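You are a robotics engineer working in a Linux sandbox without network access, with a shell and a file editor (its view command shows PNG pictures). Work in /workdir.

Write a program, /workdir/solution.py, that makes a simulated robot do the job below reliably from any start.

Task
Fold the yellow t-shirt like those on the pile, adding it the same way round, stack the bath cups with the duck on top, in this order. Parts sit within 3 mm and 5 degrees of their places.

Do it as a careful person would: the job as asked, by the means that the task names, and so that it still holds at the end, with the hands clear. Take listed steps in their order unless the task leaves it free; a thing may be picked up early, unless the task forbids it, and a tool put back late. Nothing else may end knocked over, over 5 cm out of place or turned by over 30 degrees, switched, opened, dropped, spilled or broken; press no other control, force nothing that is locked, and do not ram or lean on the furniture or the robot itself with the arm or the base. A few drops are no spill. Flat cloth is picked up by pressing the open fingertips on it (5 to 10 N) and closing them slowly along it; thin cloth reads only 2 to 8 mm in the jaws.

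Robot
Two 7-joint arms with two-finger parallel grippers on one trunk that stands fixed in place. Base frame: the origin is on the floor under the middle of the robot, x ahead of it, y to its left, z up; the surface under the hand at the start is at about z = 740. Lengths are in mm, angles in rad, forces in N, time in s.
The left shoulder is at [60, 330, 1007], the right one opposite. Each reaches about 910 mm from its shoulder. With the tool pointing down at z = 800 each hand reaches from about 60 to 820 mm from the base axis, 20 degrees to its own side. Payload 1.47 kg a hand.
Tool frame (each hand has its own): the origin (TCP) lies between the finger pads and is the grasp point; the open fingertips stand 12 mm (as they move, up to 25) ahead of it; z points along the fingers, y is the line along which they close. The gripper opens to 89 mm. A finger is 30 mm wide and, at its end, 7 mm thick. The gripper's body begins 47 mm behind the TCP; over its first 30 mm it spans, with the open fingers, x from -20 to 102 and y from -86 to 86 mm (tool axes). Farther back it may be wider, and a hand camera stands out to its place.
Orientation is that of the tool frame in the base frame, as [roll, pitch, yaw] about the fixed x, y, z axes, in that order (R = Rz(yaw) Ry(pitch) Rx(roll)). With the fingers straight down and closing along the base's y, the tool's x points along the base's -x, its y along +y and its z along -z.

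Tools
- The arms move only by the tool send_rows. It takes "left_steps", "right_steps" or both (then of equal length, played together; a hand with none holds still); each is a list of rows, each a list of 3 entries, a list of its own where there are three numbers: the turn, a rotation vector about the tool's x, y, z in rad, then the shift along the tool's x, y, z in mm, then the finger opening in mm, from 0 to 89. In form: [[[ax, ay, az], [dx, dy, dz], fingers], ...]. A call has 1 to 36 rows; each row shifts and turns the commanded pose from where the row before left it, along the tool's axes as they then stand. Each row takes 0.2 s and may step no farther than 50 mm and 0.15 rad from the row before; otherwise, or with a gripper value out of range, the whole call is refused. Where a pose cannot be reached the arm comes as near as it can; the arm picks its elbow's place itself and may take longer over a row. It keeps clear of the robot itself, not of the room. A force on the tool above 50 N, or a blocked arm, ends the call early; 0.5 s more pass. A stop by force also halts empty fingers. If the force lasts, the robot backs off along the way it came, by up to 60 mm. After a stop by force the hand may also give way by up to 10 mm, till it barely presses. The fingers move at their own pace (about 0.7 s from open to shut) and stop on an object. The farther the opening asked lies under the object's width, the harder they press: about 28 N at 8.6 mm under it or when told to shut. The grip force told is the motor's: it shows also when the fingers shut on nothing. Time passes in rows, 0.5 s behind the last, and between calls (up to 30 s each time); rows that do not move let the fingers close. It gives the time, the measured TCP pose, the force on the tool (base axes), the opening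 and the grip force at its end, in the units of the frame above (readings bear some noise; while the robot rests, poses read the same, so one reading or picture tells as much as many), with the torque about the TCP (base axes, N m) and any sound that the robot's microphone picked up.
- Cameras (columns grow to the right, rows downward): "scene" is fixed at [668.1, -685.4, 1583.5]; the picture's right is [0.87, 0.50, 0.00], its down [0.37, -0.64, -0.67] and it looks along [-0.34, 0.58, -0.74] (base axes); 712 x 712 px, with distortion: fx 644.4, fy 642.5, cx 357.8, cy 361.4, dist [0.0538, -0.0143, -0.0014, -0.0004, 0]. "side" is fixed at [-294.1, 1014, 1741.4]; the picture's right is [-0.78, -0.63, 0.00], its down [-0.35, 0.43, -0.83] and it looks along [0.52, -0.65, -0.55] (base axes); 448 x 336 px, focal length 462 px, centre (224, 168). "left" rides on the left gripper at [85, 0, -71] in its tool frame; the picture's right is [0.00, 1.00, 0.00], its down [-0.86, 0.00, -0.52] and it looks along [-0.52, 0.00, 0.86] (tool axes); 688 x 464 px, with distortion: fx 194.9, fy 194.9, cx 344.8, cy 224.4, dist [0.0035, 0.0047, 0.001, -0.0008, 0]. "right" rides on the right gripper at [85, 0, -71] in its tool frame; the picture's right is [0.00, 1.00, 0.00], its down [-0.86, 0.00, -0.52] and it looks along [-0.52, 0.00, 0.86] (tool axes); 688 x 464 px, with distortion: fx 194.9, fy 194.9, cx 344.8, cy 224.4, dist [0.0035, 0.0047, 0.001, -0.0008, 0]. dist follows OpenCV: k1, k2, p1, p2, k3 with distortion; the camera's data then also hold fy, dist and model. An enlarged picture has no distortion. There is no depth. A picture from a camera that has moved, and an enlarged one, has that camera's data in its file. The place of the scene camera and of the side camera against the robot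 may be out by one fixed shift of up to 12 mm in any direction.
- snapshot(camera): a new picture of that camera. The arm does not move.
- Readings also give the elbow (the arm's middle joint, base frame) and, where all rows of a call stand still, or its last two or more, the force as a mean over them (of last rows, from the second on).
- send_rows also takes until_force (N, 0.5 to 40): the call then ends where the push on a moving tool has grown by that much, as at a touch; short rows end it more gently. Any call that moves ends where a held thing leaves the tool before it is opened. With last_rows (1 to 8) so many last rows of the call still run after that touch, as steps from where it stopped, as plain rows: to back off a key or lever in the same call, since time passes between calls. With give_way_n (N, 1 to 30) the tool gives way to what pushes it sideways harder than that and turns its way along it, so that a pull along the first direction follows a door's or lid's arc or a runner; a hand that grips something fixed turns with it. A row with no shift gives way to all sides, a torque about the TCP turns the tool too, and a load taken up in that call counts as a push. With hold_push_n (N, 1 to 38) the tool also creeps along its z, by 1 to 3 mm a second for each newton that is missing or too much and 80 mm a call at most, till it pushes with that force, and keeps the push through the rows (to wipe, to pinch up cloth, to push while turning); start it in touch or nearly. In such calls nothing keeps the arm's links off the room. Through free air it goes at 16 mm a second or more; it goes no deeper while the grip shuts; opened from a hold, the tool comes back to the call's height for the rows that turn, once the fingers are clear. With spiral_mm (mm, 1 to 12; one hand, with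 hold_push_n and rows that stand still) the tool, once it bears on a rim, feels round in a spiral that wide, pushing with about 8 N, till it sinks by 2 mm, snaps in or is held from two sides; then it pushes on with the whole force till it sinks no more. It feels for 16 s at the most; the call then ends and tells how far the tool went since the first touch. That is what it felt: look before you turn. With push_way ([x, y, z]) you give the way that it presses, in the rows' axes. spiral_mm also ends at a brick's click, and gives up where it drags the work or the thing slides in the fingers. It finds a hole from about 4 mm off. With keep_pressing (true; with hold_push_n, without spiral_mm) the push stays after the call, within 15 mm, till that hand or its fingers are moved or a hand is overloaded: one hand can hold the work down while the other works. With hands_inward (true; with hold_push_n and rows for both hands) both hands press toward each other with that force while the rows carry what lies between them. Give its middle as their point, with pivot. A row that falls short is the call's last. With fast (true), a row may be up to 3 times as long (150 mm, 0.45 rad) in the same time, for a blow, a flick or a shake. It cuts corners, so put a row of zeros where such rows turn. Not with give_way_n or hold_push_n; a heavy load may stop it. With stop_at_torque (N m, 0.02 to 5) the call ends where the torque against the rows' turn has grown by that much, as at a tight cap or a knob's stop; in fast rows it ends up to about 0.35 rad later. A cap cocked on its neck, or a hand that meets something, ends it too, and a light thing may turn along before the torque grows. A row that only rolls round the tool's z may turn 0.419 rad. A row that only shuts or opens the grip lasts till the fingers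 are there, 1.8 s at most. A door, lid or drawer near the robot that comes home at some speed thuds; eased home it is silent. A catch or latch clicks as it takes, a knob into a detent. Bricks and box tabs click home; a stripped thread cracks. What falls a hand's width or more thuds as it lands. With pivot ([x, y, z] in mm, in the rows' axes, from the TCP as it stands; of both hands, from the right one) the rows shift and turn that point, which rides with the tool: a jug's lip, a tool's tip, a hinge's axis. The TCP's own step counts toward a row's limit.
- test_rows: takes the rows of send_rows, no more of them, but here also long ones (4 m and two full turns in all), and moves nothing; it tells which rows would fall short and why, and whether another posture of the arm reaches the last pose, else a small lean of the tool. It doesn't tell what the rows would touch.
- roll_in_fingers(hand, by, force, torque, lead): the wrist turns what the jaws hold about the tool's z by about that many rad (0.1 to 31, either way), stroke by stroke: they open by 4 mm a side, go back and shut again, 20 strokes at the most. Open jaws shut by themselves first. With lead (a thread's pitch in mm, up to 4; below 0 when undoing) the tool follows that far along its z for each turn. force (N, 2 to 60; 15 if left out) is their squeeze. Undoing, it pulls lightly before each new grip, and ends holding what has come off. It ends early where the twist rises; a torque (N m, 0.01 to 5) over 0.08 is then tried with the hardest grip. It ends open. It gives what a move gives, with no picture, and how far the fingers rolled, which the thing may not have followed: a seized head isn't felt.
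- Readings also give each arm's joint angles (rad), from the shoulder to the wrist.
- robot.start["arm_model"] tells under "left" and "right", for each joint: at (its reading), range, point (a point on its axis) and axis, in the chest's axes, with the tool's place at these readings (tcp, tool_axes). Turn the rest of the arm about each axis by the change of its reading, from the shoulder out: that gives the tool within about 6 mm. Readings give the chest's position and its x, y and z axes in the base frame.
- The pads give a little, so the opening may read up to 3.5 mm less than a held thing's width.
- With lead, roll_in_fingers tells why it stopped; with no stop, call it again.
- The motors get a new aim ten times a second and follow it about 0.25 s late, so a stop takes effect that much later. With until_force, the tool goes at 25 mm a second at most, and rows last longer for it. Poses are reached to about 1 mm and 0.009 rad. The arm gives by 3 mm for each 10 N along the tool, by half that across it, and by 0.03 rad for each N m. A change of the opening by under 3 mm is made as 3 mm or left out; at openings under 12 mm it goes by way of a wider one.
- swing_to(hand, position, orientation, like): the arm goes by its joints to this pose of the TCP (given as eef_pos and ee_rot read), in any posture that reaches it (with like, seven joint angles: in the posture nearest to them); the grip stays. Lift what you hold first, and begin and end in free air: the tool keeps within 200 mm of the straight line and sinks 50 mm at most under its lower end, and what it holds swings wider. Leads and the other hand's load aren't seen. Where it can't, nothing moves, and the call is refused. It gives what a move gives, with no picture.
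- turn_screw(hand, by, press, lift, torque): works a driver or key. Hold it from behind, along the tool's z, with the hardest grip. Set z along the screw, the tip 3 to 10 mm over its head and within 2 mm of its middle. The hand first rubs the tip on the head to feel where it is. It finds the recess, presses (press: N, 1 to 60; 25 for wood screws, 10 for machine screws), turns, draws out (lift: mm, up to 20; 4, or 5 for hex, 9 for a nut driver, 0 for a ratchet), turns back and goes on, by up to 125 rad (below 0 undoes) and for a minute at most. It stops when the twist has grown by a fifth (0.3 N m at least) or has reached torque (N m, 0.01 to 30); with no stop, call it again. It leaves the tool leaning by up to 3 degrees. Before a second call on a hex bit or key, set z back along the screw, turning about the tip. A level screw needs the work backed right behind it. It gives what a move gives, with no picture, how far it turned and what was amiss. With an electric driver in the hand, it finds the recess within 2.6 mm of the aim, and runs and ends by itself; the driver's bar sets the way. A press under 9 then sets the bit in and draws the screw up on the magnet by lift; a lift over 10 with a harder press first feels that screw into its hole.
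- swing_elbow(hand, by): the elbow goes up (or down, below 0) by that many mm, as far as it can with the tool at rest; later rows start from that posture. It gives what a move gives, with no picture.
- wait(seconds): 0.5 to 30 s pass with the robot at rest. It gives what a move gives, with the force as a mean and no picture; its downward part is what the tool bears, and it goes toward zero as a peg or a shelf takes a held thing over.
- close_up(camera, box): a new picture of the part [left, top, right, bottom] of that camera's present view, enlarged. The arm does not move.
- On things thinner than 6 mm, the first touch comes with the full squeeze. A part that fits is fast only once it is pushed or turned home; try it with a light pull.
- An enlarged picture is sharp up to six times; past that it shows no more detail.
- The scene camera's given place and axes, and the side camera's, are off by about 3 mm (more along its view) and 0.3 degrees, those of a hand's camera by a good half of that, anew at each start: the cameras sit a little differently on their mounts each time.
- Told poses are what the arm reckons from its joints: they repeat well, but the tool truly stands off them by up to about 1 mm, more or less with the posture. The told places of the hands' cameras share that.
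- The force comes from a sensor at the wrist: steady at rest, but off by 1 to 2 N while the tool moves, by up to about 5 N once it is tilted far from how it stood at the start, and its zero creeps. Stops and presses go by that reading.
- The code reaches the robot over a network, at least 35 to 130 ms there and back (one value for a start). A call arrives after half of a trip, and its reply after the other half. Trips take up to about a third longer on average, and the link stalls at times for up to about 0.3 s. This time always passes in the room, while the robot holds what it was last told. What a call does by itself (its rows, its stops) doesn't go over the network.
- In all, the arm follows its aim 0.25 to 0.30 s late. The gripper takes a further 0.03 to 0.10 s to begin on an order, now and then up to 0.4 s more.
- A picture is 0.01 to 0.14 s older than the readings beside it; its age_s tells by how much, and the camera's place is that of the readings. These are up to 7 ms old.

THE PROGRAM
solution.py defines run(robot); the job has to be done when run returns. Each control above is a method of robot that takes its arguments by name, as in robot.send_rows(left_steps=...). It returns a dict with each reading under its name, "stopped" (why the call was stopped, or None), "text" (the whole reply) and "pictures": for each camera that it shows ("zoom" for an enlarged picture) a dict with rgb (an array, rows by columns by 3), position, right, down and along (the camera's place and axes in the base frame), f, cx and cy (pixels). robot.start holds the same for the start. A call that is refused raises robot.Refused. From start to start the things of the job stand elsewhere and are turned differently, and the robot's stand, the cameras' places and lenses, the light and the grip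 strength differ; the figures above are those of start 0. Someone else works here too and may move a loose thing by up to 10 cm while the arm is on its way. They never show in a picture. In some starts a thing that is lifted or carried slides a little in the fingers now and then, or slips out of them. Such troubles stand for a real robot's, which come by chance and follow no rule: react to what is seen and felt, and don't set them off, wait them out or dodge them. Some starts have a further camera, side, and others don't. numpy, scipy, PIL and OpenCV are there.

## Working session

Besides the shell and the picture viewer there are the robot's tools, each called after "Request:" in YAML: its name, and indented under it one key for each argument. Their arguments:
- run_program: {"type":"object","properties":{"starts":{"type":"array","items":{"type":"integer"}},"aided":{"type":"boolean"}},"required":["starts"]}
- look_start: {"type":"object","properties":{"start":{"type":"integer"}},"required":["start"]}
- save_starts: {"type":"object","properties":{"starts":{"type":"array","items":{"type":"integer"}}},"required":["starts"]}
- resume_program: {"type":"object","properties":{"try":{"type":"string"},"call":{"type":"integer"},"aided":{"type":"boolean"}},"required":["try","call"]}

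Start 0 reads:
t: 0.0
left_eef_pos: [453.8, 663.1, 999.0]
left_ee_rot: [-3.14, 0.0, 3.142]
left_wrist_force: [0.0, 0.0, 0.0]
left_moment: [0.0, 0.0, 0.0]
left_opening: 88.9
left_grasp_force: 0.0
left_joint angles: [-0.646, 0.138, -0.059, 1.782, 0.01, 1.223, 2.433]
left_elbow: [131.0, 388.0, 1290.0]
right_eef_pos: [436.6, -253.8, 999.3]
right_ee_rot: [-3.141, 0.0, 3.142]
right_wrist_force: [0.0, 0.0, 0.0]
right_moment: [0.0, 0.0, 0.0]
right_opening: 88.9
right_grasp_force: 0.1
right_joint angles: [1.47, -0.693, -1.011, 2.224, -0.585, 1.374, -2.428]
right_elbow: [88.1, -499.1, 1250.1]
chest position: [-0.1, -0.0, 1007.0]
chest axes: [[1.0, 0.0004, 0.0], [-0.0004, 1.0, 0.0], [0.0, 0.0, 1.0]]
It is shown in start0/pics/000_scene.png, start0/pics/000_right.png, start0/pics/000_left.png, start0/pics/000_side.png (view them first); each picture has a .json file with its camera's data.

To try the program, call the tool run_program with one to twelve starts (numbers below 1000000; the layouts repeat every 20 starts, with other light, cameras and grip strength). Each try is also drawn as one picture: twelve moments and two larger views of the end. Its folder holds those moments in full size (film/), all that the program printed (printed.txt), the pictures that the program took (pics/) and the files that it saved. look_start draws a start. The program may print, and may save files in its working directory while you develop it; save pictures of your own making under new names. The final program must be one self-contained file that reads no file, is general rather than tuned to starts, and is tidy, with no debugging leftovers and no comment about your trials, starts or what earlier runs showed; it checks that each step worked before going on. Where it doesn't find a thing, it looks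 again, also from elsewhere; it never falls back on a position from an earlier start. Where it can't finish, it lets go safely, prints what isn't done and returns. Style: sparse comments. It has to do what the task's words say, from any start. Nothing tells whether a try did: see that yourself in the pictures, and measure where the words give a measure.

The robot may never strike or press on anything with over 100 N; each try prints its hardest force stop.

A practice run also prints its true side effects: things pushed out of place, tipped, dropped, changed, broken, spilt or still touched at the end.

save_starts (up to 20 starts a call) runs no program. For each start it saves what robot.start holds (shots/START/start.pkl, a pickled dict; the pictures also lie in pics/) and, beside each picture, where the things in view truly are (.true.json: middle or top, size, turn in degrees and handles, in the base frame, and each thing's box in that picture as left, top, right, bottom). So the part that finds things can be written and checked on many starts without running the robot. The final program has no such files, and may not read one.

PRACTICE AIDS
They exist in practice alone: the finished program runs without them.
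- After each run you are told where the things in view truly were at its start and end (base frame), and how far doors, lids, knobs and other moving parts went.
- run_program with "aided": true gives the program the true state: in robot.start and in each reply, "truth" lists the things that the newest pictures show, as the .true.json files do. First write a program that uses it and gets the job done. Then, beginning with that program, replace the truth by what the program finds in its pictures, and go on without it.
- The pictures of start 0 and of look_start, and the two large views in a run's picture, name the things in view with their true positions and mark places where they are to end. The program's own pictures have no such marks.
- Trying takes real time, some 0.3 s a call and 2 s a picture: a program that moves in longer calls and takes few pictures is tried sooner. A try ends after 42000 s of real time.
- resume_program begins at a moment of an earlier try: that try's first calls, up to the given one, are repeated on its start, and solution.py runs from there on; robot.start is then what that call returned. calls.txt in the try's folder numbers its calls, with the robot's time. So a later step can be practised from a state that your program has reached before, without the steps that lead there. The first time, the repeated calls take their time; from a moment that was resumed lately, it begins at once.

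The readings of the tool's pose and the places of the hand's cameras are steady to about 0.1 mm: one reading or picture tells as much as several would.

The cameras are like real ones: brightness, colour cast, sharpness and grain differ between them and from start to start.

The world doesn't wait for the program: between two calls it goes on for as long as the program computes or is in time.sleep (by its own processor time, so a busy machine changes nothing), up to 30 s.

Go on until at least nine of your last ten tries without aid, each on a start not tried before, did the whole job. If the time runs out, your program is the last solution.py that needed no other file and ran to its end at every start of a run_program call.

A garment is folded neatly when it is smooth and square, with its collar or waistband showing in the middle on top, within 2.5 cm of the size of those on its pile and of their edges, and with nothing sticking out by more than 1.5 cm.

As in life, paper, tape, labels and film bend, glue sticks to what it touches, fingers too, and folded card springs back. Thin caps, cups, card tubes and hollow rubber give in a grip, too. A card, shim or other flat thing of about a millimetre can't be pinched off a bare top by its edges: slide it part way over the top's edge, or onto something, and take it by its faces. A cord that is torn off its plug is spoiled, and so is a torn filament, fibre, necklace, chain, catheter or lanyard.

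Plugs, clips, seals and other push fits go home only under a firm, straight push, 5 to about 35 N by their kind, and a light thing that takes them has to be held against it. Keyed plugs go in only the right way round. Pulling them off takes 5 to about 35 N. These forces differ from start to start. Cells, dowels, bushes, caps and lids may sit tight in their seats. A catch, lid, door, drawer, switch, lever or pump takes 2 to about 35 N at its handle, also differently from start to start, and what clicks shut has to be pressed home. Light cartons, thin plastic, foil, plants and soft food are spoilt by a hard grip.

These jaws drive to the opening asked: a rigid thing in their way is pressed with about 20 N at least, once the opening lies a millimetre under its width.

```bash
cd /workdir; ls -laR . | head -50; cat start0/pics/*.json; nproc; free -g; python3 -c "import cv2, scipy, numpy, sys; print(cv2.__version__, scipy.__version__, numpy.__version__, sys.version)"; pip list 2>/dev/null
```

```text
.:
total 16
drwxr-xr-x  4 agent agent 4096 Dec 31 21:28 .
drwxr-xr-x 22 root  root  4096 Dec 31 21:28 ..
drwxr-xr-x  2 agent agent 4096 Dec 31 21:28 pics
drwxr-xr-x  3 agent agent 4096 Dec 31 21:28 start0

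./pics:
total 8
drwxr-xr-x 2 agent agent 4096 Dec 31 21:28 .
drwxr-xr-x 4 agent agent 4096 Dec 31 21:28 ..

./start0:
total 12
drwxr-xr-x 3 agent agent 4096 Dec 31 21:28 .
drwxr-xr-x 4 agent agent 4096 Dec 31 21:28 ..
drwxr-xr-x 2 agent agent 4096 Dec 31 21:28 pics

./start0/pics:
total 1832
drwxr-xr-x 2 agent agent   4096 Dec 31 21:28 .
drwxr-xr-x 3 agent agent   4096 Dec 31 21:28 ..
-rw-r--r-- 1 agent agent    271 Jan  1  1970 000_left.json
-rw-r--r-- 1 agent agent 442414 Jan  1  1970 000_left.png
-rw-r--r-- 1 agent agent    269 Jan  1  1970 000_right.json
-rw-r--r-- 1 agent agent 420172 Jan  1  1970 000_right.png
-rw-r--r-- 1 agent agent    276 Jan  1  1970 000_scene.json
-rw-r--r-- 1 agent agent 742529 Jan  1  1970 000_scene.png
-rw-r--r-- 1 agent agent    198 Jan  1  1970 000_side.json
-rw-r--r-- 1 agent agent 237206 Jan  1  1970 000_side.png
{"position": [368.7, 663.1, 1070.0], "right": [0.0007, 1.0, -0.0017], "down": [0.8569, 0.0003, 0.5155], "along": [0.5155, -0.0018, -0.8569], "f": 194.9, "cx": 344.8, "cy": 224.4, "fy": 194.9, "dist": [0.0035, 0.0047, 0.001, -0.0008, 0], "model": "radial", "age_s": 0.036}{"position": [351.9, -253.1, 1070.8], "right": [0.0007, 1.0, 0.0], "down": [0.8566, -0.0005, 0.5159], "along": [0.5159, -0.0004, -0.8566], "f": 194.9, "cx": 344.8, "cy": 224.4, "fy": 194.9, "dist": [0.0035, 0.0047, 0.001, -0.0008, 0], "model": "radial", "age_s": 0.032}{"position": [668.1, -685.4, 1583.5], "right": [0.8657, 0.5006, 0.0], "down": [0.3713, -0.6422, -0.6705], "along": [-0.3356, 0.5805, -0.7419], "f": 644.4, "cx": 357.8, "cy": 361.4, "fy": 642.5, "dist": [0.0538, -0.0143, -0.0014, -0.0004, 0], "model": "radial", "age_s": 0.078}{"position": [-294.1, 1014.0, 1741.4], "right": [-0.7784, -0.6278, 0.0], "down": [-0.3462, 0.4292, -0.8342], "along": [0.5237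, -0.6493, -0.5514], "f": 461.6, "cx": 224.0, "cy": 168.0, "age_s": 0.05}2
               total        used        free      shared  buff/cache   available
Mem:               3           0           3           0           0           3
Swap:              0           0           0
4.12.0 1.16.1 2.3.5 3.13.15 (main, Aug  5 2026, 12:25:43) [GCC 15.3.0]
```

View /workdir/start0/pics/000_scene.png

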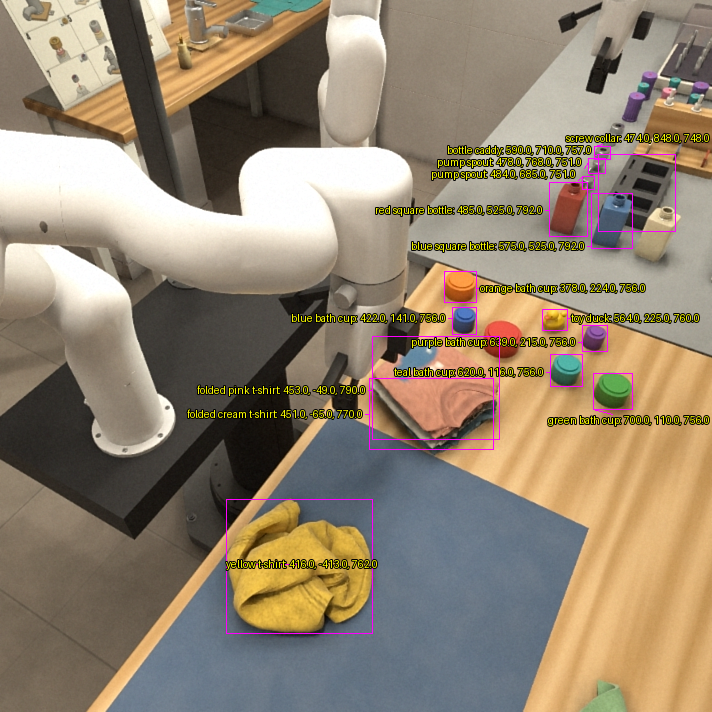

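View /workdir/start0/pics/000_right.png

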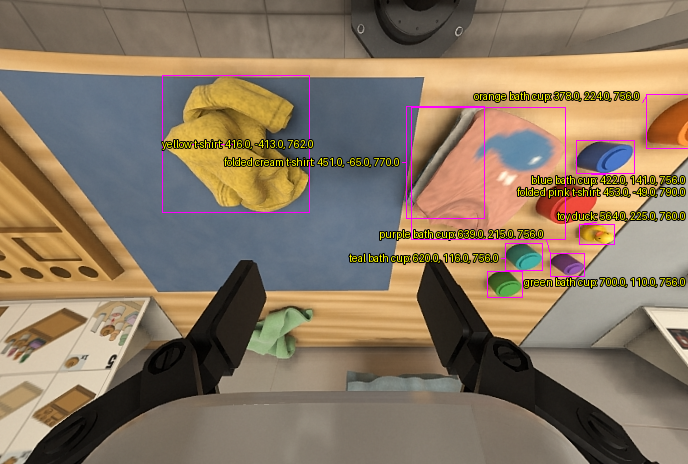

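View /workdir/start0/pics/000_left.png

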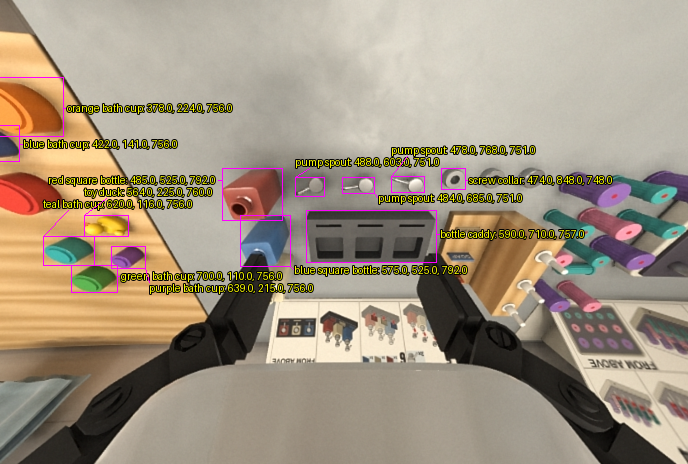

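View /workdir/start0/pics/000_side.png

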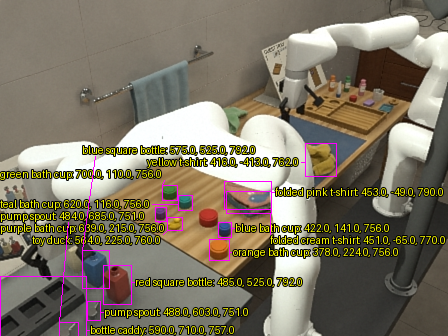

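Request:
save_starts:
  starts: [0,1,2,3,4,5,6,7,8,9,10,11,12,13,14,15,16,17,18,19]

```text
shots/0: start.pkl, pics/000_scene.true.json, pics/000_right.true.json, pics/000_left.true.json, pics/000_side.true.json
shots/1: start.pkl, pics/000_scene.true.json, pics/000_right.true.json, pics/000_left.true.json, pics/000_side.true.json
shots/2: start.pkl, pics/000_scene.true.json, pics/000_right.true.json, pics/000_left.true.json, pics/000_side.true.json
shots/3: start.pkl, pics/000_scene.true.json, pics/000_right.true.json, pics/000_left.true.json, pics/000_side.true.json
shots/4: start.pkl, pics/000_scene.true.json, pics/000_right.true.json, pics/000_left.true.json, pics/000_side.true.json
shots/5: start.pkl, pics/000_scene.true.json, pics/000_right.true.json, pics/000_left.true.json, pics/000_side.true.json
shots/6: start.pkl, pics/000_scene.true.json, pics/000_right.true.json, pics/000_left.true.json, pics/000_side.true.json
shots/7: start.pkl, pics/000_scene.true.json, pics/000_right.true.json, pics/000_left.true.json, pics/000_side.true.json
shots/8: start.pkl, pics/000_scene.true.json, pics/000_right.true.json, pics/000_left.true.json, pics/000_side.true.json
shots/9: start.pkl, pics/000_scene.true.json, pics/000_right.true.json, pics/000_left.true.json, pics/000_side.true.json
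shots/10: start.pkl, pics/000_scene.true.json, pics/000_right.true.json, pics/000_left.true.json, pics/000_side.true.json
shots/11: start.pkl, pics/000_scene.true.json, pics/000_right.true.json, pics/000_left.true.json, pics/000_side.true.json
shots/12: start.pkl, pics/000_scene.true.json, pics/000_right.true.json, pics/000_left.true.json, pics/000_side.true.json
shots/13: start.pkl, pics/000_scene.true.json, pics/000_right.true.json, pics/000_left.true.json, pics/000_side.true.json
shots/14: start.pkl, pics/000_scene.true.json, pics/000_right.true.json, pics/000_left.true.json, pics/000_side.true.json
shots/15: start.pkl, pics/000_scene.true.json, pics/000_right.true.json, pics/000_left.true.json, pics/000_side.true.json
shots/16: start.pkl, pics/000_scene.true.json, pics/000_right.true.json, pics/000_left.true.json, pics/000_side.true.json
shots/17: start.pkl, pics/000_scene.true.json, pics/000_right.true.json, pics/000_left.true.json, pics/000_side.true.json
shots/18: start.pkl, pics/000_scene.true.json, pics/000_right.true.json, pics/000_left.true.json, pics/000_side.true.json
shots/19: start.pkl, pics/000_scene.true.json, pics/000_right.true.json, pics/000_left.true.json, pics/000_side.true.json
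```

```bash
cd /workdir; ls shots/0 shots/0/pics; cat shots/0/pics/000_scene.true.json; echo; python3 -c "
import pickle
d=pickle.load(open('shots/0/start.pkl','rb'))
for k,v in d.items():
    if k=='pictures':
        for c,p in v.items(): print(c,{a:(b if a!='rgb' else b.shape) for a,b in p.items()})
    else: print(k,v)
"
```

```text
shots/0:
pics
start.pkl

shots/0/pics:
000_left.json
000_left.png
000_left.true.json
000_right.json
000_right.png
000_right.true.json
000_scene.json
000_scene.png
000_scene.true.json
000_side.json
000_side.png
000_side.true.json
{"time_s": 0.0, "things": [{"name": "yellow t-shirt", "centre": [416.0, -413.0, 762.0], "corners": [[353.0, -322.0, 749.0], [381.0, -488.0, 755.0], [485.0, -462.0, 759.0], [489.0, -333.0, 744.0]], "top_z": 808.0, "own_corners": [[443.0, -366.0, 742.0], [473.0, -426.0, 742.0], [445.0, -461.0, 741.0], [350.0, -334.0, 741.0]], "lies_open": 0.28, "neck": [423.0, -442.0, 770.0], "box": [226, 499, 372, 633]}, {"name": "orange bath cup", "centre": [378.0, 224.0, 756.0], "size": [60.0, 58.0, 33.0], "yaw": 90.0, "tilt": 0, "foot_top_z": [740.0, 773.0], "box": [444, 271, 476, 302]}, {"name": "green bath cup", "centre": [700.0, 110.0, 756.0], "size": [54.0, 52.0, 33.0], "yaw": 119.0, "tilt": 0, "foot_top_z": [740.0, 773.0], "box": [593, 373, 632, 409]}, {"name": "teal bath cup", "centre": [620.0, 116.0, 756.0], "size": [48.0, 46.0, 33.0], "yaw": 79.0, "tilt": 0, "foot_top_z": [740.0, 773.0], "box": [550, 354, 582, 386]}, {"name": "blue bath cup", "centre": [422.0, 141.0, 756.0], "size": [42.0, 41.0, 33.0], "yaw": 116.0, "tilt": 0, "foot_top_z": [740.0, 773.0], "box": [452, 307, 476, 334]}, {"name": "purple bath cup", "centre": [639.0, 215.0, 756.0], "size": [36.0, 35.0, 33.0], "yaw": 89.0, "tilt": 0, "foot_top_z": [740.0,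 773.0], "box": [582, 325, 607, 351]}, {"name": "toy duck", "centre": [564.0, 225.0, 760.0], "size": [33.0, 51.0, 41.0], "yaw": -34.0, "tilt": 0, "foot_top_z": [740.0, 781.0], "box": [542, 309, 567, 330]}, {"name": "pump spout", "centre": [484.0, 685.0, 751.0], "size": [26.0, 55.0, 22.0], "yaw": 10.0, "tilt": 0, "foot_top_z": [740.0, 763.0], "box": [582, 176, 594, 189]}, {"name": "pump spout", "centre": [488.0, 603.0, 751.0], "size": [26.0, 55.0, 22.0], "yaw": 25.0, "tilt": 0, "foot_top_z": [740.0, 763.0]}, {"name": "red square bottle", "centre": [485.0, 525.0, 792.0], "size": [50.0, 50.0, 104.0], "yaw": -87.0, "tilt": 0, "foot_top_z": [740.0, 844.0], "box": [549, 182, 587, 236]}, {"name": "pump spout", "centre": [478.0, 768.0, 751.0], "size": [26.0, 55.0, 22.0], "yaw": -15.0, "tilt": 0, "foot_top_z": [740.0, 763.0], "box": [588, 158, 605, 173]}, {"name": "bottle caddy", "centre": [590.0, 710.0, 757.0], "size": [230.0, 100.0, 34.0], "yaw": -90.0, "tilt": 0, "foot_top_z": [740.0, 774.0], "box": [598, 154, 675, 231]}, {"name": "blue square bottle", "centre": [575.0, 525.0, 792.0], "size": [50.0, 50.0, 104.0], "yaw": -84.0, "tilt": 0, "foot_top_z": [740.0, 844.0], "box": [591, 193, 632, 248]}, {"name": "folded pink t-shirt", "centre": [453.0, -49.0, 790.0], "size": [163.0, 178.0, 20.0], "yaw": -110.0, "tilt": 0, "foot_top_z": [780.0, 800.0], "box": [372, 336, 499, 439]}, {"name": "folded cream t-shirt", "centre": [451.0, -65.0, 770.0], "size": [163.0, 178.0, 20.0], "yaw": -108.0, "tilt": 0, "foot_top_z": [758.0, 782.0], "box": [369, 378, 493, 449]}, {"name": "screw collar", "centre": [474.0, 848.0, 748.0], "size": [31.0, 31.0, 16.0], "yaw": 90.0, "tilt": 0, "foot_top_z": [740.0, 756.0], "box": [594, 146, 610, 159]}]}
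stopped None
text t: 0.0
left_eef_pos: [453.8, 663.1, 999.0]
left_ee_rot: [-3.14, 0.0, 3.142]
left_wrist_force: [0.0, 0.0, 0.0]
left_moment: [0.0, 0.0, 0.0]
left_opening: 88.9
left_grasp_force: 0.0
left_joint angles: [-0.646, 0.138, -0.059, 1.782, 0.01, 1.223, 2.433]
left_elbow: [131.0, 388.0, 1290.0]
right_eef_pos: [436.6, -253.8, 999.3]
right_ee_rot: [-3.141, 0.0, 3.142]
right_wrist_force: [0.0, 0.0, 0.0]
right_moment: [0.0, 0.0, 0.0]
right_opening: 88.9
right_grasp_force: 0.1
right_joint angles: [1.47, -0.693, -1.011, 2.224, -0.585, 1.374, -2.428]
right_elbow: [88.1, -499.1, 1250.1]
chest position: [-0.1, -0.0, 1007.0]
chest axes: [[1.0, 0.0004, 0.0], [-0.0004, 1.0, 0.0], [0.0, 0.0, 1.0]]
t 0.0
left_eef_pos [453.8, 663.1, 999.0]
left_ee_rot [-3.14, 0.0, 3.142]
left_wrist_force [0.0, 0.0, 0.0]
left_moment [0.0, 0.0, 0.0]
left_opening 88.9
left_grasp_force 0.0
left_joint angles [-0.646, 0.138, -0.059, 1.782, 0.01, 1.223, 2.433]
left_elbow [131.0, 388.0, 1290.0]
right_eef_pos [436.6, -253.8, 999.3]
right_ee_rot [-3.141, 0.0, 3.142]
right_wrist_force [0.0, 0.0, 0.0]
right_moment [0.0, 0.0, 0.0]
right_opening 88.9
right_grasp_force 0.1
right_joint angles [1.47, -0.693, -1.011, 2.224, -0.585, 1.374, -2.428]
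right_elbow [88.1, -499.1, 1250.1]
chest position [-0.1, -0.0, 1007.0]
chest axes [[1.0, 0.0004, 0.0], [-0.0004, 1.0, 0.0], [0.0, 0.0, 1.0]]
scene {'position': array([ 668.1, -685.4, 1583.5]), 'right': array([0.8657, 0.5006, 0.    ]), 'down': array([ 0.3713, -0.6422, -0.6705]), 'along': array([-0.3356,  0.5805, -0.7419]), 'f': 644.4, 'cx': 357.8, 'cy': 361.4, 'fy': 642.5, 'dist': array([ 0.0538, -0.0143, -0.0014, -0.0004,  0.    ]), 'model': 'radial', 'age_s': 0.078, 'rgb': (712, 712, 3)}
right {'position': array([ 351.9, -253.1, 1070.8]), 'right': array([7.e-04, 1.e+00, 0.e+00]), 'down': array([ 8.566e-01, -5.000e-04,  5.159e-01]), 'along': array([ 5.159e-01, -4.000e-04, -8.566e-01]), 'f': 194.9, 'cx': 344.8, 'cy': 224.4, 'fy': 194.9, 'dist': array([ 0.0035,  0.0047,  0.001 , -0.0008,  0.    ]), 'model': 'radial', 'age_s': 0.032, 'rgb': (464, 688, 3)}
left {'position': array([ 368.7,  663.1, 1070. ]), 'right': array([ 7.0e-04,  1.0e+00, -1.7e-03]), 'down': array([8.569e-01, 3.000e-04, 5.155e-01]), 'along': array([ 0.5155, -0.0018, -0.8569]), 'f': 194.9, 'cx': 344.8, 'cy': 224.4, 'fy': 194.9, 'dist': array([ 0.0035,  0.0047,  0.001 , -0.0008,  0.    ]), 'model': 'radial', 'age_s': 0.036, 'rgb': (464, 688, 3)}
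side {'position': array([-294.1, 1014. , 1741.4]), 'right': array([-0.7784, -0.6278,  0.    ]), 'down': array([-0.3462,  0.4292, -0.8342]), 'along': array([ 0.5237, -0.6493, -0.5514]), 'f': 461.6, 'cx': 224.0, 'cy': 168.0, 'age_s': 0.05, 'rgb': (336, 448, 3)}
arm_model {'left': {'at': [-0.64647, 0.13701, -0.05934, 1.78233, 0.0096, 1.22417, 2.43247], 'range': [[-3.05433, 3.05433], [-2.02458, 2.05949], [-3.05433, 3.05433], [-0.05236, 3.15905], [-3.05433, 3.05433], [-1.65806, 3.10669], [-3.05433, 3.05433]], 'point': [[60.0, 330.0, 0.0], [60.0, 330.0, 0.0], [91.9, 354.1, 290.3], [131.5, 387.9, 283.1], [396.5, 614.0, 239.0], [396.5, 614.0, 239.0], [454.2, 663.3, 141.9]], 'axis': [[0.0, 0.0, -1.0], [-0.6024, 0.7982, 0.0], [-0.109, -0.0823, -0.9906], [-0.6483, 0.7613, 0.0081], [-0.7138, -0.6115, 0.3413], [-0.6508, 0.7592, -0.001], [0.0007, 0.0019, 1.0]], 'slides': [False, False, False, False, False, False, False], 'tcp': [454.0, 663.0, -7.9], 'tool_axes': [[-1.0, 0.0004, 0.0007], [0.0004, 1.0, -0.0019], [-0.0007, -0.0019, -1.0]]}, 'right': {'at': [1.47027, -0.69359, -1.01037, 2.22285, -0.58503, 1.3734, -2.4281], 'range': [[-3.05433, 3.05433], [-2.02458, 2.05949], [-3.05433, 3.05433], [-0.05236, 3.15905], [-3.05433, 3.05433], [-1.65806, 3.10669], [-3.05433, 3.05433]], 'point': [[60.0, -330.0, 0.0], [60.0, -330.0, 0.0], [41.2, -516.4, 225.3], [87.6, -499.5, 243.1], [379.1, -303.8, 239.2], [379.1, -303.8, 239.2], [436.6, -254.1, 142.2]], 'axis': [[0.0, 0.0, 1.0], [-0.9949, 0.1004, 0.0], [-0.0642, -0.6361, 0.7689], [-0.4635, 0.7014, 0.5415], [0.7414, 0.6416, -0.1964], [-0.6544, 0.7562, 0.0001], [-0.0002, -0.0001, -1.0]], 'slides': [False, False, False, False, False, False, False], 'tcp': [436.5, -254.1, -7.6], 'tool_axes': [[-1.0, 0.0001, 0.0002], [0.0001, 1.0, -0.0001], [-0.0002,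 -0.0001, -1.0]]}}
```

```bash
cd /workdir; mkdir -p v; python3 -c "
import cv2,numpy as np
for g in range(4):
    ims=[cv2.imread(f'shots/{i}/pics/000_scene.png') for i in range(g*6,min(20,g*6+6))]
    print([i.shape for i in ims])
    ims=[cv2.resize(i,(660,660)) for i in ims]
    while len(ims)<6: ims.append(np.zeros_like(ims[0]))
    cv2.imwrite(f'v/sc{g}.jpg',np.vstack([np.hstack(ims[:3]),np.hstack(ims[3:])]))
"
```

```text
[(712, 712, 3), (712, 712, 3), (712, 712, 3), (712, 712, 3), (712, 712, 3), (712, 712, 3)]
[(712, 712, 3), (712, 712, 3), (712, 712, 3), (712, 712, 3), (712, 712, 3), (712, 712, 3)]
[(712, 712, 3), (712, 712, 3), (712, 712, 3), (712, 712, 3), (712, 712, 3), (712, 712, 3)]
[(712, 712, 3), (712, 712, 3)]
```

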